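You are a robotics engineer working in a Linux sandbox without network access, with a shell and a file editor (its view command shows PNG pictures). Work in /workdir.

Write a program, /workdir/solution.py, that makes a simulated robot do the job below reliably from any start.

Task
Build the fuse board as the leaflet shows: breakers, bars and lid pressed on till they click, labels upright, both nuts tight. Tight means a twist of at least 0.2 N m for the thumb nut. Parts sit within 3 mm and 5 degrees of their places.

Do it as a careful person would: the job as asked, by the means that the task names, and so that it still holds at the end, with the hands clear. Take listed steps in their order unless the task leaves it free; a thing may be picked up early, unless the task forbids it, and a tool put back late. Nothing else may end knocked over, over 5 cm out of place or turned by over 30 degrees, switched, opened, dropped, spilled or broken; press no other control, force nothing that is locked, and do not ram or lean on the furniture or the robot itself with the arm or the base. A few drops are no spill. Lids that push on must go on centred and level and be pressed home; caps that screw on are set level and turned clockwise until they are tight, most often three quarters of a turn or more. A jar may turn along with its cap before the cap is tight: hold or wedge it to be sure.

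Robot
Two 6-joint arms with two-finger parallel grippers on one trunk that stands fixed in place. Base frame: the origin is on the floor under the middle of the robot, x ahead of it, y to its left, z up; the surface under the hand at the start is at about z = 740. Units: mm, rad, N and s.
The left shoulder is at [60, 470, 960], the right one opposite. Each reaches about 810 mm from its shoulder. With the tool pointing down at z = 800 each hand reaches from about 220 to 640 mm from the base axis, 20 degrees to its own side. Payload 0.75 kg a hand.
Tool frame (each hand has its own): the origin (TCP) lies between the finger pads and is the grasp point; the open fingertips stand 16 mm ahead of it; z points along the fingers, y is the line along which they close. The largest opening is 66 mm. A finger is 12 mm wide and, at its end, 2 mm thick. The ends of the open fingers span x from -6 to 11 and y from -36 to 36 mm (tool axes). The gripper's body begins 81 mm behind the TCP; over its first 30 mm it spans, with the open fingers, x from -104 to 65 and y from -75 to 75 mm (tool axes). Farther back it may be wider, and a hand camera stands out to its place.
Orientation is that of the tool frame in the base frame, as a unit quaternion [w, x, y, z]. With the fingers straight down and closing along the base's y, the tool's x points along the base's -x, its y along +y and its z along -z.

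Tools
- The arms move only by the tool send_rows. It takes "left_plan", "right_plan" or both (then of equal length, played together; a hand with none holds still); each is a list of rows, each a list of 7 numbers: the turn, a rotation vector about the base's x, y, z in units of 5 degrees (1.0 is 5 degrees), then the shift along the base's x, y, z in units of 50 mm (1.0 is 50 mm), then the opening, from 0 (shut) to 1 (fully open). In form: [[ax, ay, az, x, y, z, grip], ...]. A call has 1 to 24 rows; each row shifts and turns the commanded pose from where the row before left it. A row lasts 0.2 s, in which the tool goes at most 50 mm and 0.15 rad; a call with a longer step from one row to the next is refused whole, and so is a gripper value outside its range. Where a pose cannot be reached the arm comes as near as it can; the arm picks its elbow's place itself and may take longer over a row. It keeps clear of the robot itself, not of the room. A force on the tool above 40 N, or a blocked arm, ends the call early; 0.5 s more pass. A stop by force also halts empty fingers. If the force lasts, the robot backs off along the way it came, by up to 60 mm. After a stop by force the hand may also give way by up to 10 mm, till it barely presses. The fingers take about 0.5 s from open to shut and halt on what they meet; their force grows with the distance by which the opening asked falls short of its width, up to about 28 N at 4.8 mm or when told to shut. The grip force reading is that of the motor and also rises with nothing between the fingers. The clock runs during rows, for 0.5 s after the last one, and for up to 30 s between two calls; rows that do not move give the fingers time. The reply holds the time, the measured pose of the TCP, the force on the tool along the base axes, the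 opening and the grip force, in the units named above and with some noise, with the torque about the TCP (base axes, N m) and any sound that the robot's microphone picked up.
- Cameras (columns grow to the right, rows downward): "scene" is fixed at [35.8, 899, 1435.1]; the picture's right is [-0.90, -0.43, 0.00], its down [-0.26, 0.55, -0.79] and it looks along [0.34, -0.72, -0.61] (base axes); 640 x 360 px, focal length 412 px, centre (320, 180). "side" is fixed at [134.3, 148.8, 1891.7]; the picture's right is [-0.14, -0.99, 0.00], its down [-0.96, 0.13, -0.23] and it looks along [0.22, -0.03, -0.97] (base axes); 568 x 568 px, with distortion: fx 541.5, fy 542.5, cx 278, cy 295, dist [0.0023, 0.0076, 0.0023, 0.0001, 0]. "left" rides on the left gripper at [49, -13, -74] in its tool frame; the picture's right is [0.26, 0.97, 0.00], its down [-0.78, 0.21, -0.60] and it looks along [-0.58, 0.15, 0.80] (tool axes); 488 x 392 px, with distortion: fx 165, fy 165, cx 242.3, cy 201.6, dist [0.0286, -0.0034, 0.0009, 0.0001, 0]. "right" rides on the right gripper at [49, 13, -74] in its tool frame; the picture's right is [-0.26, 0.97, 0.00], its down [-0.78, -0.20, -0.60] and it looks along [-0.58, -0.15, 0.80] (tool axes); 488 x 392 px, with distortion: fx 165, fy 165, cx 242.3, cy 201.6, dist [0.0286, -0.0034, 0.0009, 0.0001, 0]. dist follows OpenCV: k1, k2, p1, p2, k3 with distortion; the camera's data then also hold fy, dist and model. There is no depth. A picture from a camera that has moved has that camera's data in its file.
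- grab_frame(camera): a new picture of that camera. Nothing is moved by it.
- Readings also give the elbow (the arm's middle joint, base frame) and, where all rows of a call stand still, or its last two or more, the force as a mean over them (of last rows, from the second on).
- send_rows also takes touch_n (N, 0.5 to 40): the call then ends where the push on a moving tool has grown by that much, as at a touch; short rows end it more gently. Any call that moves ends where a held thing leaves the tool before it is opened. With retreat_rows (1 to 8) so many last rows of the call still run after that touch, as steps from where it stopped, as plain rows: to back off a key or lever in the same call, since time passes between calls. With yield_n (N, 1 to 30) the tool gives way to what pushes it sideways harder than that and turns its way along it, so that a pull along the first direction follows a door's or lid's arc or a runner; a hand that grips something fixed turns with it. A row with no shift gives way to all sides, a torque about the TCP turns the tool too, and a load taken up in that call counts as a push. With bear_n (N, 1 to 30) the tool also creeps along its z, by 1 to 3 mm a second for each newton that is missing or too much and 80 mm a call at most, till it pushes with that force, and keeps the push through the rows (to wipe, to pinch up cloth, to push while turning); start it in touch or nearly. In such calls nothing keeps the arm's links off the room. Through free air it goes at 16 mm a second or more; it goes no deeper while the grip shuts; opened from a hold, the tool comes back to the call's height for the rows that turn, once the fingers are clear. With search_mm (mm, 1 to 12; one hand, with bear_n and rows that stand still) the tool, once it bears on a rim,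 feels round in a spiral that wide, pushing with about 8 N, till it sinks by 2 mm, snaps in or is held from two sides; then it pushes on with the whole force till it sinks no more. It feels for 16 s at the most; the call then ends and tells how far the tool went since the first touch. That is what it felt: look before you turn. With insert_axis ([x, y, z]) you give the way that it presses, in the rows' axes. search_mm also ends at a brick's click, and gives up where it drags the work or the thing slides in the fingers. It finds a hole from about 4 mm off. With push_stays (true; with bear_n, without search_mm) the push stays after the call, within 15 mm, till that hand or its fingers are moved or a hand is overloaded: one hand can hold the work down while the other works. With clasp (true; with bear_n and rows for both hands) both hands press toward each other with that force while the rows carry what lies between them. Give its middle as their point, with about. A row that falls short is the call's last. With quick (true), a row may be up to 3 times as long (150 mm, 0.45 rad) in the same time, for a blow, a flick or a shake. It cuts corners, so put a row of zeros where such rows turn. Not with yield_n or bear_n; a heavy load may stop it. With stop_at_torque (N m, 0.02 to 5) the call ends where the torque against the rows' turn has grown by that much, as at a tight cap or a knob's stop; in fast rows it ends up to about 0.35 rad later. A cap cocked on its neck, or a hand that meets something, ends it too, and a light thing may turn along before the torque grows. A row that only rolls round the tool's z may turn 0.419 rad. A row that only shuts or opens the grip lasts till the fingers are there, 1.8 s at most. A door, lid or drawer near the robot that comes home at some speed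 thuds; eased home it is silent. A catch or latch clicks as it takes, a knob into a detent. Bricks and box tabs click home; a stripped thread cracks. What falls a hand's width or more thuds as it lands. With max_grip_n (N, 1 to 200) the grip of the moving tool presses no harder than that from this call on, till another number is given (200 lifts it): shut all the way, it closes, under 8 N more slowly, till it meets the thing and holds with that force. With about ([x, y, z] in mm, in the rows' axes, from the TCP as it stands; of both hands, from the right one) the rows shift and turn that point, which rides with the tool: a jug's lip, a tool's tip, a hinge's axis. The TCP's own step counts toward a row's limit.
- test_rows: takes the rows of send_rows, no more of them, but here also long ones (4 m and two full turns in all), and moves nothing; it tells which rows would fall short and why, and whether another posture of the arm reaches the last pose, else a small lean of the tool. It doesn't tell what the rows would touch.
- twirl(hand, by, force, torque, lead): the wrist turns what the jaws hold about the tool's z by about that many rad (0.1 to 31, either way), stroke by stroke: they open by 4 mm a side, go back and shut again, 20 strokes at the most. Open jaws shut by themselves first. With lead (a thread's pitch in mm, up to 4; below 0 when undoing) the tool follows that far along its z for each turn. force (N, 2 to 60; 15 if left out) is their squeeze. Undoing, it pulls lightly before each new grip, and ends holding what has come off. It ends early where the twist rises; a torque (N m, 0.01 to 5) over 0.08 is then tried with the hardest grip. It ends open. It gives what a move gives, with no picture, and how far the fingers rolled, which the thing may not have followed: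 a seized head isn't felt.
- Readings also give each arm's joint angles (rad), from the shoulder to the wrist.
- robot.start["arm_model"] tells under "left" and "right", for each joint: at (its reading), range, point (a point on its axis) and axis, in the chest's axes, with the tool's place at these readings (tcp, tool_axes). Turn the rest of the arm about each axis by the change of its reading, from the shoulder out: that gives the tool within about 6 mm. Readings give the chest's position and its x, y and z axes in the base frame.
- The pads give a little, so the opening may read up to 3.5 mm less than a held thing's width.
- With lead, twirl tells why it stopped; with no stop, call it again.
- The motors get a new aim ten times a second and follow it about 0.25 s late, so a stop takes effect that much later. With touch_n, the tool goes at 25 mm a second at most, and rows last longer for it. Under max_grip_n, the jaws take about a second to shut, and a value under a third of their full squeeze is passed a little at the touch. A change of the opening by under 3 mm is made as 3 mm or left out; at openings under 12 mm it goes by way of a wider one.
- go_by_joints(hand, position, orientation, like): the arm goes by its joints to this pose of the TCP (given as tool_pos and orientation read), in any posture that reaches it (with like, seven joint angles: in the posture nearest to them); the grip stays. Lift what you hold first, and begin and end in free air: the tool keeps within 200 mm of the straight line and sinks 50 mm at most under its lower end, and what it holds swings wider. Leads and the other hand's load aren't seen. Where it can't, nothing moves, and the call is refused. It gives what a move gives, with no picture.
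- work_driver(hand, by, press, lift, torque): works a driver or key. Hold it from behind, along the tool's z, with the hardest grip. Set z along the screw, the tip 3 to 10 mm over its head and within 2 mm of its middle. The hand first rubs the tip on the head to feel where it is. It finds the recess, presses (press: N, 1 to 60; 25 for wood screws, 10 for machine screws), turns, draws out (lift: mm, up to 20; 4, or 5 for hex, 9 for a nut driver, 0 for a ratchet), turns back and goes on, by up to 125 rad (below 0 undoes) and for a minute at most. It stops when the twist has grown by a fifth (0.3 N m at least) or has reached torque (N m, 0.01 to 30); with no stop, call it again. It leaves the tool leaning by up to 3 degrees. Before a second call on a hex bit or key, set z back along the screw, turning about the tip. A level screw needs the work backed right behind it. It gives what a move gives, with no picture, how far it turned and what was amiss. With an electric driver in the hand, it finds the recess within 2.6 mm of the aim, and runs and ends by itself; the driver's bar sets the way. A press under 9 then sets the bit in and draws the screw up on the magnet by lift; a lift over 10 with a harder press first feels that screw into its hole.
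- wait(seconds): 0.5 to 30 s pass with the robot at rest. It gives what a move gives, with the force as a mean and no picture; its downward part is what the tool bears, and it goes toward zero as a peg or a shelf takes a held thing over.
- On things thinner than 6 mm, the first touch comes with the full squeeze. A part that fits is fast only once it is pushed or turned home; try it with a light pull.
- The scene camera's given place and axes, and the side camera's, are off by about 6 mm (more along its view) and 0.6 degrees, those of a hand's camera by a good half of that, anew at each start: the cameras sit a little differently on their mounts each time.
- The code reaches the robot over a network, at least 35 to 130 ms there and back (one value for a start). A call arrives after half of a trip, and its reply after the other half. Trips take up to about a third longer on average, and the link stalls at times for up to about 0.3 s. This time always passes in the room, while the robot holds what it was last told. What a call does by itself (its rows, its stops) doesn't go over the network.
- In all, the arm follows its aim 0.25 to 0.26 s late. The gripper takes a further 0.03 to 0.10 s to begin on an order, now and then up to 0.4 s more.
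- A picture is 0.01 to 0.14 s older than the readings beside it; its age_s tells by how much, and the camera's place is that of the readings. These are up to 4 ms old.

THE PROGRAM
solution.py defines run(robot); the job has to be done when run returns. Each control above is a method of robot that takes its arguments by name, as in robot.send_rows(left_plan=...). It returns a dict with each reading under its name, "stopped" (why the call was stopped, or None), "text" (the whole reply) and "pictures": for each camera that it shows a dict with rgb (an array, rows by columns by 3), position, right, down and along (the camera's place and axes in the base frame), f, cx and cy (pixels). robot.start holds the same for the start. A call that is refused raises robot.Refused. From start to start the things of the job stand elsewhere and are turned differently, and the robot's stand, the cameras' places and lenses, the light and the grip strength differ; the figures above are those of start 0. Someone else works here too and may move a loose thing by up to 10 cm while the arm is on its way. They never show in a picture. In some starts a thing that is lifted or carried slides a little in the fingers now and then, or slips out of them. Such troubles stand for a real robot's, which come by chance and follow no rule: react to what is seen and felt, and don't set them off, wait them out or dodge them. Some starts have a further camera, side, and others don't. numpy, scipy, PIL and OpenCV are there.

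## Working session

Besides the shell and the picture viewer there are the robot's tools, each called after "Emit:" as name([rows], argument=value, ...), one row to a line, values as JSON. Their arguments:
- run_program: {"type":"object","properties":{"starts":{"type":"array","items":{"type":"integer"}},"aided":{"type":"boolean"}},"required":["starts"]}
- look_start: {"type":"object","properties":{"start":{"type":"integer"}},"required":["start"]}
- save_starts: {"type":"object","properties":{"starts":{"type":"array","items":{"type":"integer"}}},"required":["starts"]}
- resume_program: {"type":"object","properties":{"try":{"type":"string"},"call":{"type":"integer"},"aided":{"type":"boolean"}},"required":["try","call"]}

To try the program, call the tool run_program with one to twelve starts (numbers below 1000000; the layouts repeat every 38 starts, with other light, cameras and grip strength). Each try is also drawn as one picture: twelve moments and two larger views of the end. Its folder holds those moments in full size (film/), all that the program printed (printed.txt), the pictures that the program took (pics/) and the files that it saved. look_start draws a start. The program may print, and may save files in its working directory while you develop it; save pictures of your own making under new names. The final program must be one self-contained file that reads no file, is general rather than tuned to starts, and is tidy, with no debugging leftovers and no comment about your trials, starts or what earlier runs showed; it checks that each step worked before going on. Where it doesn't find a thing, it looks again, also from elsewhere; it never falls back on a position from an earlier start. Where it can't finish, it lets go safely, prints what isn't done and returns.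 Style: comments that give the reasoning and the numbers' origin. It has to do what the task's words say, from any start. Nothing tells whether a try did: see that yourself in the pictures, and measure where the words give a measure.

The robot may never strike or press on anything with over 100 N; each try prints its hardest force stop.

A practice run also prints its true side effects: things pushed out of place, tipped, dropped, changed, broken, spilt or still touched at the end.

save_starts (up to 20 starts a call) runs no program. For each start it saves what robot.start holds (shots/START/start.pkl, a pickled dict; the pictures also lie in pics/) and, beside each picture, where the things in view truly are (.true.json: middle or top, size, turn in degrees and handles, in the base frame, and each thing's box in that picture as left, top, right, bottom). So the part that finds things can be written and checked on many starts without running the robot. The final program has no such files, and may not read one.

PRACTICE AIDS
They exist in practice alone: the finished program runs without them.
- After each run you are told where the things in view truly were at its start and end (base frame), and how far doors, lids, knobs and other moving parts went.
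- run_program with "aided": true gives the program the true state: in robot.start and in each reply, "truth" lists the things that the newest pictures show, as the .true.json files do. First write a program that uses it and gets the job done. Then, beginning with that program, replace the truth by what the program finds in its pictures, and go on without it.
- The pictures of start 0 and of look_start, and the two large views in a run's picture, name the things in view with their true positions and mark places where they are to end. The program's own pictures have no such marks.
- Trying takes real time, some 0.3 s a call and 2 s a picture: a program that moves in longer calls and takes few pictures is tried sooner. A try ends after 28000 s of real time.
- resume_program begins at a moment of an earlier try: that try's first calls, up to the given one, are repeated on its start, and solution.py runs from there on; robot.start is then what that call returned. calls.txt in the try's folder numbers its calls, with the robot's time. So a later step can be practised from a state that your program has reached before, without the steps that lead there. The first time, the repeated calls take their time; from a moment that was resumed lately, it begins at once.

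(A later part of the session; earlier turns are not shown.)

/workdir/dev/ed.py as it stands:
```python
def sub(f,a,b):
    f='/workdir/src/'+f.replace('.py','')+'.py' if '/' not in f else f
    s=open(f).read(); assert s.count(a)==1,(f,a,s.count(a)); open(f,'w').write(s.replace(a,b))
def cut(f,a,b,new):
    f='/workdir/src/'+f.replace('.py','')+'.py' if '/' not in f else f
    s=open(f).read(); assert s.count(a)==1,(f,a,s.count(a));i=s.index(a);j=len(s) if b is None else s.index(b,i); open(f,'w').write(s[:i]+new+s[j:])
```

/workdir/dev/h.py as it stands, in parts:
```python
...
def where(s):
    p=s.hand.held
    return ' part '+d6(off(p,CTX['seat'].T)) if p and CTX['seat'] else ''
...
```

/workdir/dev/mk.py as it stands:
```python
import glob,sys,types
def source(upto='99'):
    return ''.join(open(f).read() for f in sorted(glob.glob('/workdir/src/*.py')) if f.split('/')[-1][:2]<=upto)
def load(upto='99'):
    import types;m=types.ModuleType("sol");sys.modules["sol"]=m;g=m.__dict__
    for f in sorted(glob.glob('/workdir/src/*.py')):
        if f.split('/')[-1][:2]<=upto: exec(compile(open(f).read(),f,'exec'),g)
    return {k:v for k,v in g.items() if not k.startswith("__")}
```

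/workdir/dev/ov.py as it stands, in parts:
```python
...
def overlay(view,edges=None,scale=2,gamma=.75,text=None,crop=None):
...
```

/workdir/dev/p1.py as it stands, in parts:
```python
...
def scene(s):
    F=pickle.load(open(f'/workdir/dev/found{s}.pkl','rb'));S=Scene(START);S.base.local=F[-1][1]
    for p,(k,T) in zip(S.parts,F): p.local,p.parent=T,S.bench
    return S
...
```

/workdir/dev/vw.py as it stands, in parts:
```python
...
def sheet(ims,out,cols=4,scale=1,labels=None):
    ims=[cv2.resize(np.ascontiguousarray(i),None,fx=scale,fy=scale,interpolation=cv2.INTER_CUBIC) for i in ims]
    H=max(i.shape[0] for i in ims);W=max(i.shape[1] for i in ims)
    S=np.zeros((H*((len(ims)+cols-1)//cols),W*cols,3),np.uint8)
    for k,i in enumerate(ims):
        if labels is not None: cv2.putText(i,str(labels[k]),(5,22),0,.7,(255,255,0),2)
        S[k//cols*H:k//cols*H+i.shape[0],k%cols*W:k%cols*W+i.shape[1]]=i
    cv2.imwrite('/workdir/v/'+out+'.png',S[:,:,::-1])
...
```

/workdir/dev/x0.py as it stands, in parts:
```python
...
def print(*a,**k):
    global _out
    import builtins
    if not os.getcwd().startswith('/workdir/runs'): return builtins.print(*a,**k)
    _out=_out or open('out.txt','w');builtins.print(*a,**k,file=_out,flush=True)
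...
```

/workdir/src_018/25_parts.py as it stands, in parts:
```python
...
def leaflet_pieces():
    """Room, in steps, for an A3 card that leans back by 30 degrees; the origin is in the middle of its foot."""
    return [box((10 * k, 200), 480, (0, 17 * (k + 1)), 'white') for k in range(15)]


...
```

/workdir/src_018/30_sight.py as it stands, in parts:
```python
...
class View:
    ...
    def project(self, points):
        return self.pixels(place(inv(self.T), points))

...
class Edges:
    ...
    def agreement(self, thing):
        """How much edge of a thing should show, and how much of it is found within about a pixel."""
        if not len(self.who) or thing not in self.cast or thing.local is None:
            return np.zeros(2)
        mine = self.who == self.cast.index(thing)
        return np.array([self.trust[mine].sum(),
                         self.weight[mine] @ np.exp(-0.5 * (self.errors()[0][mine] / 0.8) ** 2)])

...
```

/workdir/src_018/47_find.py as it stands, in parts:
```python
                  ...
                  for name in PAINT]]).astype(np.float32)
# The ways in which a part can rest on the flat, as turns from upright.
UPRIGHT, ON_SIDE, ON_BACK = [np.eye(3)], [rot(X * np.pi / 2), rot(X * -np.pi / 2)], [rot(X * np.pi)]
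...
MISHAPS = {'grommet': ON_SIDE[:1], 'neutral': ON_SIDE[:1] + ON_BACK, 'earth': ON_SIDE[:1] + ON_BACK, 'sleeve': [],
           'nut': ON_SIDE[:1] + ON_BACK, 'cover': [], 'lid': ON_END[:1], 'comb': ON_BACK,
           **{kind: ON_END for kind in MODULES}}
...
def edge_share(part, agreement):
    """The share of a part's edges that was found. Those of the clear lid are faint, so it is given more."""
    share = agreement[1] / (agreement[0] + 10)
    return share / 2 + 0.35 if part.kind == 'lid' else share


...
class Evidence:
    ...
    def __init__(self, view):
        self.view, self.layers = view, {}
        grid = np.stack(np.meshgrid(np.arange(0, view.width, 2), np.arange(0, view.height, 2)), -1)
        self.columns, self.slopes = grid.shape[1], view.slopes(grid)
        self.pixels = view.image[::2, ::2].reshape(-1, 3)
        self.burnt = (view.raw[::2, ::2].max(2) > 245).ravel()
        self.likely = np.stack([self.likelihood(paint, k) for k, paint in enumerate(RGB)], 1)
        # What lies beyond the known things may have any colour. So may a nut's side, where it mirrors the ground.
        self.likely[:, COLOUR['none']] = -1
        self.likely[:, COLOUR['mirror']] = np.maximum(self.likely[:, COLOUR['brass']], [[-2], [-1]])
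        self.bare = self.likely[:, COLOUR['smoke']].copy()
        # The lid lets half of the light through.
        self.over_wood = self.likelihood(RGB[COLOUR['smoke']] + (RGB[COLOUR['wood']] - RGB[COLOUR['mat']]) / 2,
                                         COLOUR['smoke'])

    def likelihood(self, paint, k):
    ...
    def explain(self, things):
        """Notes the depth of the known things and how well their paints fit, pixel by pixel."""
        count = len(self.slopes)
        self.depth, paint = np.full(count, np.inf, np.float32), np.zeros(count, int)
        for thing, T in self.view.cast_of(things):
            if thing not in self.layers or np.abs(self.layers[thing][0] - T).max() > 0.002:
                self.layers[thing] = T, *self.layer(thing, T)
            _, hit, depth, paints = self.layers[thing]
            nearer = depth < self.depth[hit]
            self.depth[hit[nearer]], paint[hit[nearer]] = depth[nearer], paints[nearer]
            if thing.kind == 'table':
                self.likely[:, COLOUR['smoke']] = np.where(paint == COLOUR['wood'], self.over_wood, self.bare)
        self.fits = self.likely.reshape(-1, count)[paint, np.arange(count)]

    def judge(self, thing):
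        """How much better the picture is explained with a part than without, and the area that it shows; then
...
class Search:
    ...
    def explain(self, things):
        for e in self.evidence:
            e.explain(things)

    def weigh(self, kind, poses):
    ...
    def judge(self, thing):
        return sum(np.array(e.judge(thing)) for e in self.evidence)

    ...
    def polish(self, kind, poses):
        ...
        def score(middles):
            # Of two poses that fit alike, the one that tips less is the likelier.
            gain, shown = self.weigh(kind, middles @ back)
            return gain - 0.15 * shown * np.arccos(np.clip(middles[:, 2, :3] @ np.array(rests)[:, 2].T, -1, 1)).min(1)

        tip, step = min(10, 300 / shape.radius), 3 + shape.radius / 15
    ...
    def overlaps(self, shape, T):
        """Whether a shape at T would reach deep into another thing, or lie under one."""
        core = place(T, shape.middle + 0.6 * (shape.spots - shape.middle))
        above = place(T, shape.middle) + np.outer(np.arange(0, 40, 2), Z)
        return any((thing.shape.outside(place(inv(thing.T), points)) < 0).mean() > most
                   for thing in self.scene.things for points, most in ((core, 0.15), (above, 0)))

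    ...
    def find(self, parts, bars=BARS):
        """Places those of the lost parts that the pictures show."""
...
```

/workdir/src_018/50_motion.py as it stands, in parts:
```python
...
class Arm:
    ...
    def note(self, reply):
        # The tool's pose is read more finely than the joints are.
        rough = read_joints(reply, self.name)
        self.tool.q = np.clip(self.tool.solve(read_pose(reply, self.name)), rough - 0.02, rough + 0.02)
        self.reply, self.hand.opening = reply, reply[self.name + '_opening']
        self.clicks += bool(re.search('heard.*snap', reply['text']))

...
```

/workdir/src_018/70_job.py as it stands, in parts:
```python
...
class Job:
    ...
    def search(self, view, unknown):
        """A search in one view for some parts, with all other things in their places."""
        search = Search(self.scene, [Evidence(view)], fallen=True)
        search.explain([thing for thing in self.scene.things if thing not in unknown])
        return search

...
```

```bash
cd /workdir; cat src/50_motion.py; sed -n 1,40p src/20_shape.py
```

```text
# ---------------------------------------------------------------- moving an arm

# A joint trails its command by this much (rad) for friction, whichever way it last went.
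FRICTION = np.array([2.8, 21, 7, 2.6, 4, 3.9]) * 1e-3
# The joints' stiffness in N m / rad, from how the force reading grows as the command goes beyond a touch.
STIFFNESS = np.array([190, 330, 280, 95, 46, 13])
# The shoulder's range ends just beyond this.
SHOULDER_END = 1.215


class Trouble(Exception):
    """Something went otherwise than planned; the step in hand is looked at afresh."""


class Stop(Trouble):
    """The robot has ended a move for the force that it felt."""


def eased(path, lengths):
    """Rows along a path whose legs take so many rows each at full speed. The first and last go at half speed."""
    way = np.r_[0, np.cumsum(lengths + 1e-9)]
    steps = np.ones(int(np.ceil(way[-1] + 0.9)))
    steps[[0, -1]] = 0.5
    marks = np.cumsum(steps) / steps.sum() * way[-1]
    return np.stack([np.interp(marks, way, column) for column in path.T], 1)


class Arm:
    """Drives one hand. The commands lead the wanted joint angles by what sag and friction will take off them."""

    def __init__(self, robot, scene, name):
        self.robot, self.scene, self.name = robot, scene, name
        self.hand, self.tool = scene.hands[name], scene.hands[name].tool
        self.way, self.bias, self.grip, self.clicks = np.zeros(6), np.zeros(6), 1.0, 0
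        self.in_step, self.free = False, False
        self.note(robot.start)
        self.aim = self.tool.q + self.sag(self.tool.q)

    def note(self, reply):
        # The tool's pose is read more finely than the joints are.
        rough = read_joints(reply, self.name)
        self.tool.q = np.clip(self.tool.solve(read_pose(reply, self.name)), rough - 0.02, rough + 0.02)
        self.reply, self.hand.opening = reply, reply[self.name + '_opening']
        self.clicks += bool(re.search('heard.*snap', reply['text']))

    def call(self, control, **arguments):
        try:
            self.note(getattr(self.robot, control)(**arguments))
        except self.robot.Refused as refusal:
            raise Trouble(f'{control} was refused: {refusal}')

    def sag(self, q):
        """What the arm's weight takes off each joint, as measured: in mrad, by levers in units of 100 mm."""
        T, axes, points = self.tool.chain(q)
        lever = lambda joint, point: np.cross(point - points[joint], -Z) @ axes[joint] / 100
        elbow, wrist, tip = points[2], points[3], T[:3, 3]
        return 1e-3 * np.array([0, -31.9 - 11 * lever(1, elbow) + 5.3 * lever(1, wrist), 11.8 - 5.8 * lever(2, wrist),
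                                -4 * lever(3, tip), -0.5 - 3.1 * lever(4, tip), 1])

    def sync(self):
        """Rows only add to the command, which is unknown at the start and after a stop; this sets it outright."""
        T = self.tool.chain(self.aim)[0]
        x, y, z, w = Rotation.from_matrix(T[:3, :3]).as_quat()
        self.call('go_by_joints', hand=self.name, position=T[:3, 3].tolist(), orientation=[w, x, y, z],
                  like=np.insert(self.aim, 2, 0).tolist())
        self.in_step = True

    def send(self, aims, opening=None):
        """Plays commanded joint angles, one a row."""
        T = self.tool.chain(np.vstack([self.aim, aims]))[0]
        rows = np.c_[turn_of(T[1:, :3, :3] @ T[:-1, :3, :3].swapaxes(1, 2)) / (5 * DEG),
                     np.diff(T[:, :3, 3], axis=0) / 50,
                     np.full(len(aims), self.grip if opening is None else min(opening / OPEN, 1))]
        for first in range(0, len(rows), 24):
            part = rows[first:first + 24]
            quick = bool(norm(part[:, :3], axis=1).max() * 5 * DEG > 0.148)
            self.call('send_rows', **{self.name + '_plan': part.tolist()}, quick=quick)
            self.aim, self.grip = aims[first + len(part) - 1], part[-1, 6]
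            if self.reply['stopped'] or 'out of reach' in self.reply['text']:
                self.aim, self.in_step = self.tool.q + self.sag(self.tool.q), False
                why = self.reply['stopped'] or 'out of reach'
                raise (Stop if 'force' in why else Trouble)(f'the {self.name} arm fell short: {why}')

    def follow(self, path, speed=42, pause=0, rest=1, opening=None, force=np.zeros(3), touch=False):
        """Takes the joints along a path of readings, at speed mm a row, with some still rows before and after.
        Unless the hand may touch something, it learns from where they come to rest."""
        start, path = self.tool.q, np.vstack([self.tool.q, path])
        T = self.tool.chain(path)[0]
        turns = norm(turn_of(T[1:, :3, :3] @ T[:-1, :3, :3].swapaxes(1, 2)), axis=1)
        shifts, tilts = (norm(np.diff(T[:, :3, k], axis=0), axis=1) for k in (3, 2))
        # Turns count as so many mm a rad. The light last joint may go fastest.
        lengths = shifts, 350 * tilts, 165 * turns, np.abs(np.diff(path, axis=0) * (260, 260, 260, 200, 200, 150)).max(1)
        wanted = eased(path, np.max(lengths, 0) / speed)
        # What the last command had beyond the model is kept in the joints that go on the same way.
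        aims, way, lead = [], self.way, self.aim - start - self.sag(start) - self.bias - FRICTION * self.way
        lead, self.free = np.clip(lead, -0.008, 0.008) * self.free, False
        for q, step in zip(wanted, np.diff(wanted, axis=0, prepend=[start])):
            self.way = np.clip(self.way + step / 0.001, -1, 1)
            lead = lead * np.where(np.abs(step) > 0.0005, 0.8, 1) * (np.abs(self.way + way) > 0.5)
            aims.append(q + self.sag(q) + self.bias + FRICTION * self.way + lead + self.strain(q, force))
        self.send(self.within_limits(np.array([self.aim] * pause + aims + aims[-1:] * rest)), opening)
        self.free = self.in_step and not touch
        if self.free:
            gone = np.minimum(np.abs(self.tool.q - start) / 0.004, 1) * np.abs(self.way)
            self.bias += 0.1 * gone * np.clip(wanted[-1] + lead - self.tool.q, -0.006, 0.006) - 0.01 * self.bias

    def within_limits(self, aims):
        """Halves rows that would go further than a row may: 50 mm, and 0.45 rad if it is quick."""
        aims[:, 1] = np.minimum(aims[:, 1], SHOULDER_END)
        for _ in range(5):
            T = self.tool.chain(np.vstack([self.aim, aims]))[0]
            steps = np.array([gap(a, b) for a, b in zip(T, T[1:])])
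            long = np.flatnonzero((norm(steps[:, :3], axis=1) > 49.5) | (norm(steps[:, 3:], axis=1) > 0.44))
            if not len(long):
                return aims
            aims = np.insert(aims, long, (np.vstack([self.aim, aims])[long] + aims[long]) / 2, 0)
        raise Trouble(f'the {self.name} arm has no smooth way there')

    def straight(self, A, B):
        """Joint readings along the straight way from one true pose to another."""
        step = gap(A, B)
        count = int(max(norm(step[:3]) / 6, norm(step[3:]) / 0.04)) + 1
        return self.tool.joints(nudged(A, np.outer(np.arange(1, count + 1) / count, step)))

    def reaches(self, T):
        """Whether a pose is nearly within the limits, or at least no further beyond them than the hand is now."""
        return self.tool.margin(self.tool.joints(T)) > min(-0.12, self.tool.margin(self.tool.q) - 0.02)

    def line(self, *stops, speed=20, **options):
        path = np.vstack([self.straight(A, B) for A, B in zip([self.tool.T, *stops], stops)])
        if not self.reaches(stops[-1]) or np.abs(np.diff(path, axis=0)).max(initial=0) > 1:
            raise Trouble(f'the {self.name} arm can not reach there')
        self.follow(path, speed, **options)

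    def settle(self, T):
        """Goes straight to T, and once more if friction has left the hand over 2 mm off."""
        self.line(T, speed=10)
        if norm(gap(self.tool.T, T)[:3]) > 2:
            self.line(T, speed=10)

    def outline(self):
        """Balls round the open hand and what it holds, in the tool's frame."""
        held = self.hand.held
        if held is None:
            return balls_at(OPEN), RADII
        skin = place(held.local, held.shape.skin)
        return np.vstack([balls_at(self.hand.opening), skin]), np.r_[RADII, np.zeros(len(skin), int)]

    def above(self, T, room, least, way=Z):
        """The first pose over T, by least mm or more, with room all round; or the last that the arm reaches."""
        heights = np.arange(0, 160, 5)
        poses, (points, radii) = shifted(T, np.outer(heights, way)), self.outline()
        enough = (room.headroom(place(poses, points), radii, 10) > 5) & (heights >= least)
        beyond = self.tool.margin(self.tool.joints(poses[1:])) < -0.06
        return poses[(enough | np.r_[beyond, True]).argmax()]

    def travel(self, T, sky, opening=None):
        """Goes straight up, across by the joints, and straight down to T. The shoulder lifts it over what is high."""
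        if not self.reaches(T):
            raise Trouble(f'the {self.name} arm can not reach there')
        if not self.in_step:
            self.line(self.above(self.tool.T, sky, 0))
            self.sync()
        start, (points, radii) = self.tool.T, self.outline()
        ends = np.array([self.above(start, sky, 0), self.above(T, sky, 0)])
        way, lifts = np.linspace(*self.tool.joints(ends), 25), np.outer(np.arange(0, 0.5, 0.025), np.eye(6)[1])
        poses = self.tool.at(way[:, None] - lifts).reshape(-1, 4, 4)
        needed = lifts[np.minimum(sky.headroom(place(poses, points), radii, 10), 3).reshape(25, -1).argmax(1)]
        needed = (needed - 0.03 * np.abs(np.arange(25) - np.arange(25)[:, None])[..., None]).max(1)
        way[1:-1] -= needed[1:-1]
        self.follow(np.vstack([self.straight(start, ends[0]), way, self.straight(ends[1], T)]),
                    34 if self.hand.held else 44, opening=opening)
        # Friction alone seldom leaves the hand this far off: the command may not be what it is thought to be.
        if norm(gap(self.tool.T, T)[:3]) > 6:
            self.bias /= 2
            with contextlib.suppress(Trouble):
                self.sync()

    def strain(self, q, force):
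        """By how much the commands must lead the joints for the pads to push with a force."""
        T, axes, points = self.tool.chain(q)
        return dot(np.array(axes), np.cross(place(T, PADS) - points, force)) / 1000 / STIFFNESS

    def press(self, T, force, rows=3, rest=1):
        """Pushes straight down at pose T. A command that merely lay lower would also push sideways, and slide."""
        q, self.free = self.tool.joints(T), False
        self.way = np.clip((self.tool.joints(shifted(T, -Z * 3)) - q) / 0.001, -1, 1) * (force > 0)
        aim = q + self.sag(q) + self.bias + FRICTION * self.way + self.strain(q, -Z * force)
        self.send(self.within_limits(np.vstack([np.linspace(self.aim, aim, rows + 1)[1:]] + [aim] * rest)))

    @property
    def load(self):
        return norm(self.reply[self.name + '_contact_force'])

    @property
    def twist(self):
        """The torque on the hand against a turn that is clockwise from above."""
        return self.reply[self.name + '_wrist_torque'][2]

    def jaws(self, opening):
        self.send(np.tile(self.aim, (2, 1)), opening)

    def look(self):
        picture = self.robot.grab_frame(camera=self.name)['pictures'][self.name]
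        return self.scene.see(self.hand, picture)


# ---------------------------------------------------------------- shapes

# Colours (RGB) of faces that look up, in a picture whose colour cast has been taken out.
PAINT = {
    'none': (120, 120, 120), 'mat': (77, 107, 93), 'wood': (175, 145, 108), 'white': (205, 206, 208),
    'black': (42, 42, 41), 'red': (188, 60, 55), 'yellow': (235, 210, 68), 'orange': (208, 124, 58),
    'blue': (68, 108, 190), 'green': (72, 155, 92), 'grey': (140, 147, 157), 'copper': (180, 115, 66),
    'brass': (170, 136, 42), 'steel': (160, 162, 165), 'smoke': (81, 94, 84), 'hole': (14, 14, 14),
    'mirror': (130, 130, 60),
}
COLOUR = {name: k for k, name in enumerate(PAINT)}
RGB = np.array(list(PAINT.values()), np.float32)
# Metal shows from dull to glaring, as it happens to face the lamp: so many times as bright as its paint.
GLEAMS = np.where(np.isin(list(PAINT), ('brass', 'copper'))[:, None], (1, 0.55, 1.3, 1.65), 1)
MOST_FACES = 14


def box(xs, ys, zs, colour, solid=True):
    """A box by its spans; a lone number is a width about zero. What isn't solid is only print on a face."""
    spans = [(-s / 2, s / 2) if np.isscalar(s) else s for s in (xs, ys, zs)]
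    return np.array(list(itertools.product(*spans)), float), colour, solid


def rod(a, b, across, span, colour, axis=2, solid=True):
    """A cylinder along an axis as a prism of 12 sides, whose flats and corners miss the circle alike."""
    angle = np.arange(12) * np.pi / 6
    ring = np.c_[np.cos(angle), np.sin(angle)] * across / 2 * 1.017 + (a, b)
    return np.vstack([np.insert(ring, axis, end, 1) for end in span]), colour, solid


class Shape:
    """A union of convex pieces, with points along its edges, which are what is sought in pictures."""

    def __init__(self, pieces, step=2.5):
        self.corners = [corners for corners, _, _ in pieces]
        self.colour = np.array([COLOUR[colour] for _, colour, _ in pieces])
        self.solid = np.array([solid for _, _, solid in pieces])
        self.step = step
```

```bash
cd /workdir; cat > dev/rp.py <<'E'
"replay recorded pictures on a saved state"
import sys,os,glob,pickle,time;sys.path[:0]=['/workdir/dev','/workdir']
import mk,vw,ov;globals().update(mk.load())
np.set_printoptions(precision=1,suppress=True,linewidth=220)
LOG={}
def logof(run):
    if run not in LOG:
        LOG.clear();LOG[run]={e[0]:e for e in pickle.load(open(f'/workdir/runs/{run}/log.pkl','rb'))}
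    return LOG[run]
def state(run,n):
    k=max(k for k in (int(os.path.basename(f)[:-4]) for f in glob.glob(f'/workdir/runs/{run}/st/*.pkl')) if k<n)
    return pickle.load(open(f'/workdir/runs/{run}/st/{k}.pkl','rb'))
def shot(J,run,n):
    L=logof(run);name=L[n][2]['camera'];k=n
    while L[k][1]=='grab_frame': k-=1
    a=J.arms[name];a.note({**L[k][3],'text':''});p=dict(L[n][4]['pic']);p['rgb']=cv2.imdecode(p['rgb'],1)
    return J.scene.see(a.hand,p)
def lean(T): return int(np.arccos(T[2,2].clip(-1,1))/DEG+.5)
def yaw(T): return int(np.degrees(np.arctan2(T[1,1],T[0,1])))%180
E
for s in 203 204; do grep -n "== lid" -A28 runs/018_start$s/out.txt | grep -v "line err" | cut -c1-190;  grep "^ *[0-9]* base" runs/018_start$s/out.txt | sed 's/.*| lid/lid/'; done; for s in 200 201 202 205 206; do grep "^ *[0-9]* base" runs/018_start$s/out.txt | sed 's/.*| lid/lid/'; grep "pick lid" runs/018_start$s/out.txt; done
```

```text
998: 983 == lid t 1710 wall 3167 wait 2911 pics 183
999- 983  pick lid left cost 9 at [-214.5  385.8   12.1] tilt 1 w 57 pad [ 0.  0. 14.] lean 15 > 15 to [-1.   1.9 64.4] True
1000- 985    look l fixed 0.51 hand [-0.6  0.3 -0.1] lid 39/52 moved [-1.5  1.5  0. ][0.  0.  0.4] 
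1001- 985     take lid True [-213.7  365.9   11. ] share 0.63 of 1 tilt 11 gain 4805/6745 [  2.2 -21.4  -1.2][-1.2 10.3  0.1]
1002- 985 !! lid: the lid is not where it was
1003- 985   recover
1004- 985  pick lid left cost 10 at [-213.7  365.9   11. ] tilt 11 w 57 pad [ 0.  0. 14.] lean 14 > 7 to [-1.   1.8 64.4] True
1005- 987    look l fixed 0.59 hand [0.7 0.1 0.1] lid 21/41 moved [-0.2  0.8 -0.7][-3.3 -0.1  1.3] 
1006- 987     take lid True [-216.3  380.2    7.4] share 0.64 of 1 tilt 1 gain 6550/6444 [-2.3 13.4 -2.9][  4.2 -10.3  -0.6]
1007- 987 !! lid: the lid is not where it was
1008- 987   recover
1009- 987  pick lid left cost 10 at [-216.3  380.2    7.4] tilt 1 w 57 pad [ 0.  0. 14.] lean 30 > 30 to [-0.8  1.7 64.4] True
1010- 989     register 21 True 0.64 [ 1.1 -2.   0. ][-0.   0.  -0.2] [ 0. -0. -0.][0. 0. 0.]
1011- 989     register 20 False 0.62 [-0.  -0.3  0. ][-0.  0. -0.] [ 0.  -0.3 -0. ][0. 0. 0.]
1012- 989    look l fixed 0.62 hand [ 2.7 -2.5 -0.6] lid 31/58 moved [3.  2.1 3.6][ 0.1 -2.9 -2.1] 
1015- 992     holds 57.0 33.1
1016- 994    look l fixed 0.81 hand [-1.1  2.5 -0.3] lid 68/76 moved [-1.1  3.   0.9][0.3 0.1 1.4]  part [-2.4  2.5 36.9][0.1 0.5 1.1]
1017- 994     hold [ 0.2 -0.  -1.3][ 0.9 -0.2 -1. ]  
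1019- 996    look l fixed 0.82 hand [ 0.1  0.1 -0. ] lid 79/90 moved [ 0.1 -0.2  0.3][-0. -1.  0.]  part [-1.  -1.4 14.2][ 0.2 -0.8 -0.8]
1020- 996     hold [ 0.4 -0.  -0.1][ 0.9 -0.   0.5]  
1024-1000    >> ['heard: snap']
1025-1000     press 12 F [-0.5, 0.5, 13.6] z 85.3  part [-0.1  0.7  1.7][-0.4  0.1  0.1]
lid [-216, 386, 13] t2
1009: 984 == lid t 1732 wall 2859 wait 2576 pics 193
1010- 984  pick lid left cost 11 at [-220.6  423.9    4.9] tilt 14 w 57 pad [ 0.  0. 14.] lean 32 > 37 to [-2.4  2.4 65. ] True
1011- 986     sync r [-2.1 -0.6 -3.4]
1012- 988     register 21 True 0.67 [ 1.6 -6.8 -0. ][ 0.  -0.   0.2] [-0. -0.  0.][ 0. -0.  0.]
1013- 988     register 20 False 0.58 [-0.2 -2.  -0. ][-0.  -0.   0.1] [-0.2 -0.7  0. ][ 0. -0.  0.]
1014- 988    look l fixed 0.64 hand [-0. -4.  1.] lid 8/67 moved [-0.   0.5 -0.1][ 0.  -0.  -2.9] 
1015- 988     take lid True [-218.5  398.2   11.6] share 0.53 of 1 tilt 10 gain 6510/6327 [  2.1 -26.3   6.7][ 4.1  1.9 -5.3]
1016- 988 !! lid: the lid is not where it was
1017- 988   recover
1018- 988  pick lid left cost 10 at [-218.5  398.2   11.6] tilt 10 w 57 pad [ 0.  0. 14.] lean 28 > 22 to [-2.6  1.5 65.1] True
1019- 990    look l fixed 0.47 hand [-2.7 -0.2 -1.7] lid 37/61 moved [-2.6 -1.9 -3.4][-2.5 -2.9  1. ] 
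1022- 993     holds 57.0 32.8
1023- 995    look l fixed 0.81 hand [1.8 0.7 0.7] lid 62/74 moved [ 1.9 -1.5  1.9][ 2.4  0.2 -1.4]  part [ 0.5 -2.9 37.2][ 2.3  0.2 -1.7]
1024- 995     hold [ 2.6 -0.  -0.3][-1.  -2.4  1.2]  
1026- 997    look l fixed 0.79 hand [ 0.1  0.  -0.2] lid 65/81 moved [ 0.1 -0.9  0.1][ 0.3 -0.1  0.1]  part [ 1.5 -0.8 15.2][ 0.3  0.  -0.1]
1027- 997     hold [1.  0.  0.2][ 0.1 -0.3  0.1]  
1031-1001     press 12 F [-6.1, 4.7, 12.6] z 90.3  part [-0.8 -0.2  6.5][-0.3  0.3  0.7]
1032-1002     press 20 F [5.8, -2.7, 18.0] z 90.0  part [-1.1 -0.1  6.2][-0.2  0.4  0.6]
1033-1003     press 28 F [13.2, -8.9, 26.8] z 89.9  part [-1.3  0.1  6.1][-0.2  0.4  0.6]
1034-1004     press 36 F [8.3, -5.8, 31.8] z 89.8  part [-1.5  0.1  6. ][-0.3  0.4  0.5]
1035-1005    look l fixed 0.79 hand [ 0.3  0.  -0.1] lid 65/85 moved [ 0.4 -0.7  0.2][ 0.1 -0.2  0.3]  part [-1.1 -0.6  6.2][-0.2  0.2  0.8]
1036-1005     hold [ 0.8 -0.1 -0. ][ 0.3 -0.1 -0.1]  
lid [-210, 394, 6] t10
lid [-184, 390, 13] t1
 858  pick lid left cost 9 at [-184.4  391.2   12.7] tilt 1 w 57 pad [ 0.  0. 14.] lean 15 > 15 to [-1.3  1.4 64.2] True
lid [-168, 358, 12] t0
 623  pick lid left cost 15 at [-168.1  356.    11.4] tilt 1 w 57 pad [ 0.  0. 14.] lean 36 > 38 to [-1.9  0.8 64.3] True
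lid [-167, 321, 12] t0
 816  pick lid left cost 9 at [-167.   319.2   12.3] tilt 0 w 57 pad [ 0.  0. 14.] lean 23 > 23 to [-1.1  0.1 64.4] True
lid [-164, 320, 12] t0
lid [-167, 320, 12] t1
 601  pick lid left cost 0 at [-167.6  319.9   12.3] tilt 0 w 57 pad [ 0.  0. 14.] lean 15 > 15 to [-87.7 217.3   0. ] False
```

```bash
cd /workdir; cat > /tmp/t2.py <<'E'
import sys;sys.path[:0]=['/workdir/dev']
from rp import *
run='018_start207';J=state(run,940);lid=J.scene.parts[-1];print(lid.local);lid.local=None
ims=[]
for n,box in ((969,(145,90,325,190)),(963,(230,100,380,220)),(945,(200,20,320,200))):
    v=shot(J,run,n).view
    pts={969:[(170,120),(170,130),(175,145),(215,122),(215,135),(212,151),(160,108),(150,130),(285,145),(283,160),(240,100),(200,175)],963:[(272,140),(285,135),(300,178),(312,180),(262,110),(240,160)],945:[(238,170),(250,175),(243,100),(256,100),(220,170),(245,195)]}[n]
    im=cv2.resize(v.image.clip(0,255).astype(np.uint8),None,fx=4,fy=4,interpolation=cv2.INTER_CUBIC)
    for k,p in enumerate(pts):
        print(n,k,p,v.image[p[1],p[0]]);cv2.circle(im,(4*p[0],4*p[1]),3,(255,0,0),-1);cv2.putText(im,str(k),(4*p[0]+4,4*p[1]),0,.5,(255,255,0))
    ims.append(cv2.resize(im[4*box[1]:4*box[3],4*box[0]:4*box[2]],(480,400)))
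vw.sheet(ims,'a',3,1)
E
./py /tmp/t2.py
```

```text
None
969 0 (170, 120) [120.8  99.7  82.2]
969 1 (170, 130) [122.2  98.7  81.8]
969 2 (175, 145) [114.3 102.5  90.7]
969 3 (215, 122) [155.2 165.8 169. ]
969 4 (215, 135) [194.9 186.4 187.3]
969 5 (212, 151) [180.3 173.  174.5]
969 6 (160, 108) [ 89.9 123.3 108.3]
969 7 (150, 130) [206.6 175.9 138.3]
969 8 (285, 145) [84.7 92.8 82.4]
969 9 (283, 160) [143.7 117.7  95.7]
969 10 (240, 100) [ 81.9 117.6 102.6]
969 11 (200, 175) [152.7 148.7 147.7]
963 0 (272, 140) [120.1 101.   87.3]
963 1 (285, 135) [128.8 104.2  86.2]
963 2 (300, 178) [155.9 155.8 158.4]
963 3 (312, 180) [182.6 171.2 168.4]
963 4 (262, 110) [172.1 145.6 116.3]
963 5 (240, 160) [ 74.7 105.5  90.9]
945 0 (238, 170) [119.9 100.9  84.3]
945 1 (250, 175) [119.5  98.6  81.2]
945 2 (243, 100) [151.8 160.9 166.5]
945 3 (256, 100) [178.2 168.9 167.8]
945 4 (220, 170) [67.3 93.  79.3]
945 5 (245, 195) [157.4 133.1 111.1]
```

View /workdir/v/a.png

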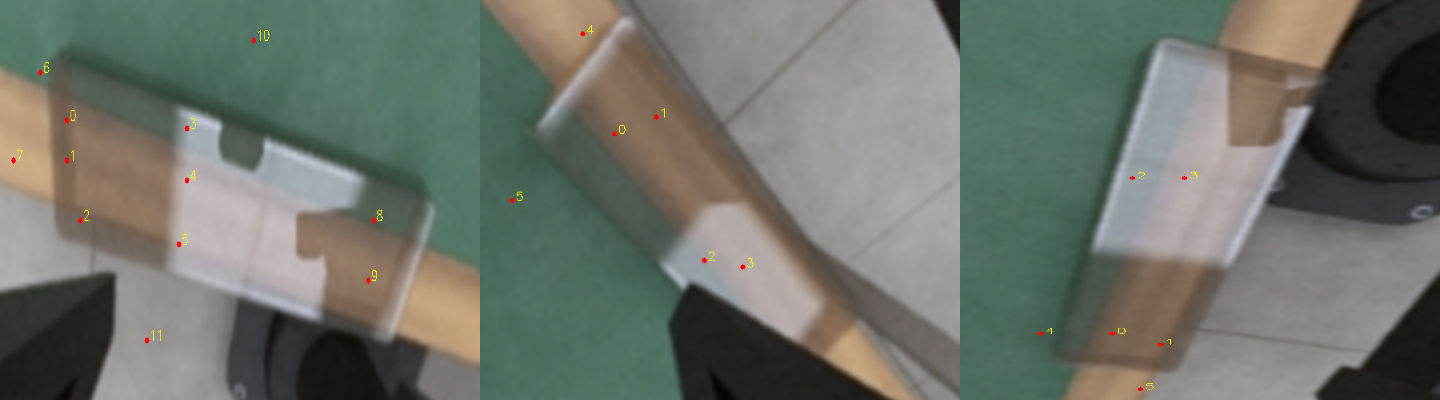

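```bash
cd /workdir; cat > /tmp/e.py <<'E'
import sys;sys.path[:0]=['/workdir/dev']
from ed import *
sub('47_find',"""        self.bare = self.likely[:, COLOUR['smoke']].copy()
        # The lid lets half of the light through.
        self.over_wood = self.likelihood(RGB[COLOUR['smoke']] + (RGB[COLOUR['wood']] - RGB[COLOUR['mat']]) / 2,
                                         COLOUR['smoke'])
""","""        self.lid_over = {COLOUR[ground]: np.maximum(*(self.likelihood(np.float32(paint), COLOUR['smoke']) - k / 2
                                                      for k, paint in enumerate(paints)))
                         for ground, paints in LID_PAINTS.items()}
""")
sub('47_find',"""            if thing.kind == 'table':
                self.likely[:, COLOUR['smoke']] = np.where(paint == COLOUR['wood'], self.over_wood, self.bare)
""","""        self.likely[:, COLOUR['smoke']] = np.where(paint == COLOUR['none'], -1, np.where(
            paint == COLOUR['wood'], self.lid_over[COLOUR['wood']], self.lid_over[COLOUR['mat']]))
""")
sub('47_find',"""# The ways in which a part can rest on the flat""","""# The lid lets the ground show through. Its colours over either, without and with the lamp's mirror image on it.
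LID_PAINTS = {'mat': (PAINT['smoke'], (150, 160, 163)), 'wood': ((127, 107, 88), (182, 172, 169))}
# The ways in which a part can rest on the flat""")
sub('47_find',"'cover': [], 'lid': ON_END[:1], 'comb'","'cover': [], 'lid': [], 'comb'")
sub('47_find',"""            e.explain(things)
""","""            e.explain([*things, self.scene.leaflet])
""")
sub('47_find',"""            return gain - 0.15 * shown * np.arccos(np.clip(middles[:, 2, :3] @ np.array(rests)[:, 2].T, -1, 1)).min(1)
""","""            tipped = np.arccos(np.clip(middles[:, 2, :3] @ np.array(rests)[:, 2].T, -1, 1)).min(1)
            return gain - shown * (0.15 * tipped + 3 * np.maximum(tipped - 0.6, 0))
""")
sub('47_find',"for thing in self.scene.things for points, most in ((core, 0.15), (above, 0)))","for thing in self.scene.things + [self.scene.leaflet] for points, most in ((core, 0.15), (above, 0)))")
sub('25_parts',"(0, 17 * (k + 1)), 'white') for k in range(15)]","(0, 17 * (k + 1)), 'none') for k in range(15)]")
E
./py /tmp/e.py; cat > /tmp/t3.py <<'E'
import sys;sys.path[:0]=['/workdir/dev']
from rp import *
ims=[]
for run,ns in (('018_start207',(941,945,947,949,963,969,973,985)),('018_start203',(985,987,989)),('018_start204',(988,990))):
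    J=state(run,ns[0]);lid=J.scene.parts[-1];J.scene.leaflet.shape=SHAPES['leaflet']
    for n in ns:
        lid.local=None;e=shot(J,run,n);t=time.time();S=J.search(e.view,[lid]);S.find([lid])
        if lid.local is None: print(run,n,'none');continue
        E=J.scene.belief.fit([e.view],J.scene.things,[lid],2,1)[0]
        print(run,n,lid.middle,'tilt',lean(lid.T),'yaw',yaw(lid.T),'%.2f'%edge_share(lid,E.agreement(lid)),S.judge(lid)[:2],'%.1fs'%(time.time()-t))
        c=e.view.project(lid.middle)*2;im=np.pad(ov.overlay(e.view,E,2),((300,300),(300,300),(0,0)))
        ims.append(im[int(c[1])+120:int(c[1])+480,int(c[0])+120:int(c[0])+480])
vw.sheet(ims,'a',4,1)
E
./py /tmp/t3.py
```

```text
Traceback (most recent call last):
  File "/tmp/t3.py", line 9, in <module>
    E=J.scene.belief.fit([e.view],J.scene.things,[lid],2,1)[0]
      ~~~~~~~~~~~~~~~~~~^^^^^^^^^^^^^^^^^^^^^^^^^^^^^^^^^^^
  File "/workdir/src/35_belief.py", line 95, in fit
    widths = [1.7 * (self.widths(e, widest) / 1.7) ** (1 - k / (rounds - 1)) for e in edges]
                                                           ~~^~~~~~~~~~~~~~
ZeroDivisionError: division by zero
```

View /workdir/v/a.png

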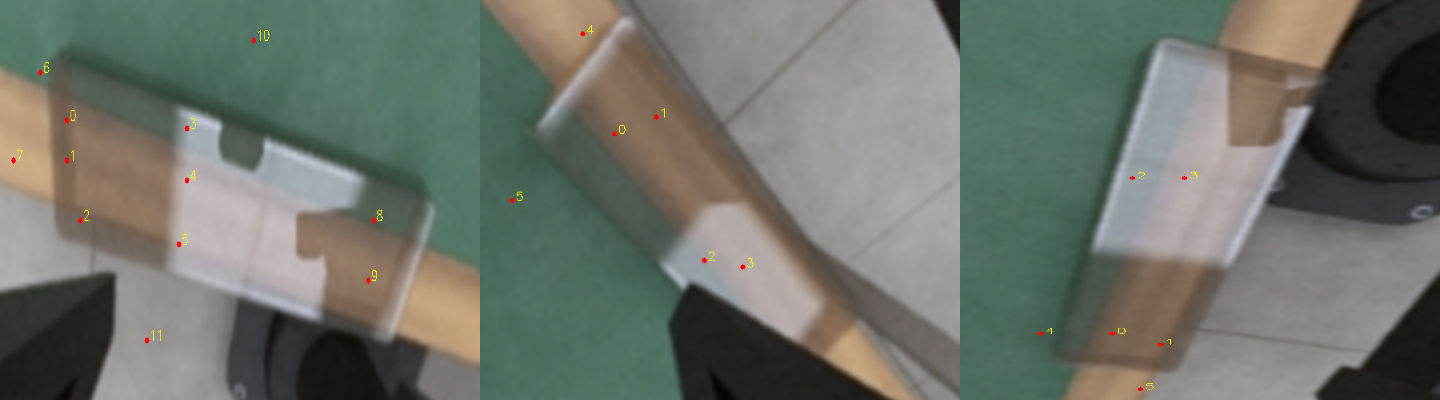

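```bash
cd /workdir; sed -i 's/\[lid\],2,1)/[lid],2,2)/' /tmp/t3.py; ./py /tmp/t3.py; cat src/35_belief.py
```

```text
018_start207 941 [249.9 284.7   4. ] tilt 0 yaw 49 0.42 [ -2.8 312. ] 0.7s
018_start207 945 [-242.3  176.7    7.6] tilt 14 yaw 92 0.73 [  39.9 2492.5] 0.7s
018_start207 947 [-241.8  179.9   10. ] tilt 13 yaw 92 0.65 [   0.  6019.7] 0.4s
018_start207 949 [-242.1  181.4    6.8] tilt 13 yaw 92 0.73 [ 0. 60.] 0.4s
018_start207 963 [-242.2  177.5   19.9] tilt 5 yaw 92 0.61 [  -4.9 4093.4] 0.7s
018_start207 969 [-239.8  178.9   18.8] tilt 2 yaw 91 0.67 [ -27.9 5497. ] 0.8s
018_start207 973 [-242.3  181.2    8.1] tilt 9 yaw 93 0.68 [   0.  5649.1] 0.5s
018_start207 985 [-242.5  182.     6.4] tilt 11 yaw 92 0.75 [   0.9 4659.7] 0.8s
018_start203 985 [-208.5  385.8   11. ] tilt 8 yaw 103 0.49 [  40.4 1901.3] 1.7s
018_start203 987 [-214.1  383.6   14. ] tilt 16 yaw 100 0.55 [   3. 5896.] 0.8s
018_start203 989 [-212.9  383.2   12.5] tilt 0 yaw 99 0.70 [   0.  7351.9] 0.4s
018_start204 988 [-221.1  379.4   14. ] tilt 6 yaw 98 0.42 [  -1.  6214.4] 0.8s
018_start204 990 [-218.7  395.3   15.2] tilt 6 yaw 94 0.45 [   0. 5739.] 1.5s
# ---------------------------------------------------------------- what is known, and how well

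class Belief:
    """A Kalman filter over the corrections of frames. The frames hold the means; this holds their covariance."""

    def __init__(self):
        self.slots, self.P, self.moved = {}, np.zeros((0, 0)), np.zeros(0)

    def admit(self, frame, spread, pivot=None):
        """Takes a frame in, or forgets all that was known of it, and leaves it uncertain by spread."""
        if frame not in self.slots:
            self.slots[frame] = slice(len(self.P), len(self.P) + len(spread))
            self.P, self.moved = np.pad(self.P, (0, len(spread))), np.pad(self.moved, (0, len(spread)))
        slot = self.slots[frame]
        self.P[slot], self.P[:, slot] = 0, 0
        self.loosen(frame, spread, pivot)

    def loosen(self, frame, spread, pivot=None):
        """Adds to a frame's doubt. It may have turned about its origin, or about a pivot in its parent's frame."""
        slot, root = self.slots[frame], np.diag(spread)
        if pivot is not None:
            root[:3, 3:] = np.cross(root[3:, 3:], frame.local[:3, 3] - pivot).T
        self.P[slot, slot] += root @ root.T

    def fade(self, frame, kept, spread):
        """Keeps only a share of what is known of each of a frame's numbers; the rest is drawn anew."""
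        slot = self.slots[frame]
        self.P[slot] *= kept[:, None]
        self.P[:, slot] *= kept
        self.loosen(frame, spread * np.sqrt(1 - kept ** 2))

    def memory(self):
        return self.P.copy(), {frame: frame.mean for frame in self.slots}

    def recall(self, memory):
        self.P, self.moved[:] = memory[0].copy(), 0
        for frame, mean in memory[1].items():
            frame.mean = mean

    def twists(self, frame):
        """How each unknown moves a frame, through its own pose or those of its parents."""
        J = np.zeros((6, len(self.P)))
        while frame is not None:
            if frame in self.slots:
                J[:, self.slots[frame]] = frame.twists()
            frame = frame.parent
        return J

    def doubt(self, frame, other, point):
        """The standard deviation in mm of a point on one frame, seen from another."""
        J = self.twists(frame) - self.twists(other)
        J = J[:3] + np.cross(J[3:].T, point).T
        return np.sqrt(np.trace(J @ self.P @ J.T))

    def apply(self, step):
        for frame, slot in self.slots.items():
            if frame.local is not None:
                frame.correct(step[slot])
        self.moved += step

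    def lead(self, frame, other, T):
        """Starts the next fit with frame at pose T relative to other, by the likeliest corrections."""
        for _ in range(3):
            J, p = self.twists(frame) - self.twists(other), frame.T[:3, 3]
            J[:3] += np.cross(J[3:].T, p).T
            slack = np.diag(spreads(0.3, 0.1) ** 2)
            self.apply(self.P @ J.T @ np.linalg.solve(J @ self.P @ J.T + slack, gap(frame.T, other.T @ T)))

    def seek(self, view, things, sought, step, tries=1500):
        """A coarse search for things that move as one, over all the poses that their doubt allows."""
        edges, frame = Edges(view, things, sought), sought[0]
        if edges.sure.sum() < 25:
            return 0
        J, back = self.twists(frame) - self.twists(view.camera), inv(view.T)
        J[:3] += np.cross(J[3:].T, view.T[:3, 3]).T
        J = np.kron(np.eye(2), back[:3, :3]) @ J
        root = np.linalg.cholesky(J @ self.P @ J.T + 1e-10 * np.eye(6))
        leaders, width = np.zeros((1, 6)), np.median(self.widths(edges, 60))
        for k in range(6):
            parents = leaders[np.arange(tries // 3 if k else tries) % len(leaders)]
            draws = np.vstack([leaders, parents + step * dice.normal(size=parents.shape)])
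            moves = pose(rot(draws @ root[3:].T), draws @ root[:3].T)
            marks = edges.contrast(moves, np.clip(width * step / 5, 1.2, 7)) - 0.003 * dot(draws, draws)
            leaders, step = draws[np.argsort(-marks)[:24 >> k // 2]], step * (0.55 if k else 0.35)
        self.lead(frame, view.camera, moves[marks.argmax()] @ back @ frame.T)
        return marks.max()

    def fit(self, views, things, sought, widest=10.0, rounds=3):
        """Corrects all frames till the edges of the sought things lie on those in the views. Returns the edges."""
        eye, H = np.eye(len(self.P)), np.zeros_like(self.P)
        for k in range(rounds):
            if k in (0, rounds - 1):
                edges = [Edges(view, things, sought) for view in views]
            # The search is as wide as a point's place is in doubt, and narrows to 1.7 px in the last round.
            widths = [1.7 * (self.widths(e, widest) / 1.7) ** (1 - k / (rounds - 1)) for e in edges]
            for e, width in zip(edges, widths):
                e.match(width)
            for _ in range(3):
                H, b = np.zeros_like(self.P), np.zeros(len(self.P))
                for e, width in zip(edges, widths):
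                    self.gather(e, width, H, b)
                self.apply(np.linalg.solve(eye + self.P @ H, self.P @ (b + H @ self.moved)) - self.moved)
        self.P = np.linalg.solve(eye + self.P @ H, self.P)
        self.P = (self.P + self.P.T) / 2
        self.moved[:] = 0
        return edges

    def widths(self, edges, widest):
        edges.target = edges.aim()[1]
        J, camera = edges.errors()[1], self.twists(edges.view.camera)
        variance = np.zeros(len(J))
        for index in np.unique(edges.who):
            D, mine = self.twists(edges.cast[index]) - camera, edges.who == index
            variance[mine] = dot(J[mine] @ (D @ self.P @ D.T), J[mine])
        return np.clip(2 * np.sqrt(variance + 0.6), 1.7, widest)

    def gather(self, edges, width, H, b):
        """Adds one picture's share to the normal equations, thing by thing."""
        (error, J), camera = edges.errors(), self.twists(edges.view.camera)
        # Neighbouring points err alike, so each counts as if good to 0.7 px; far matches count ever less.
        weight = edges.weight / 0.7 ** 2 / (1 + (error / (0.5 * width)) ** 2) ** 2
        for index in np.unique(edges.who):
            thing, mine = edges.cast[index], edges.who == index
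            D = self.twists(thing) - camera
            info, push = J[mine].T @ (J[mine] * weight[mine, None]), -J[mine].T @ (weight * error)[mine]
            # Light and the shapes' faults bias a thing's edges as a whole, by about 0.15 mm.
            bias = np.diag([0.15] * 3 + [0.15 / thing.shape.radius] * 3)
            bias[:3, 3:] = np.cross(thing.middle, bias[3:, 3:]).T
            damp = np.linalg.inv(np.eye(6) + info @ bias @ bias.T)
            H += D.T @ (damp @ info) @ D
            b += D.T @ (damp @ push)
```

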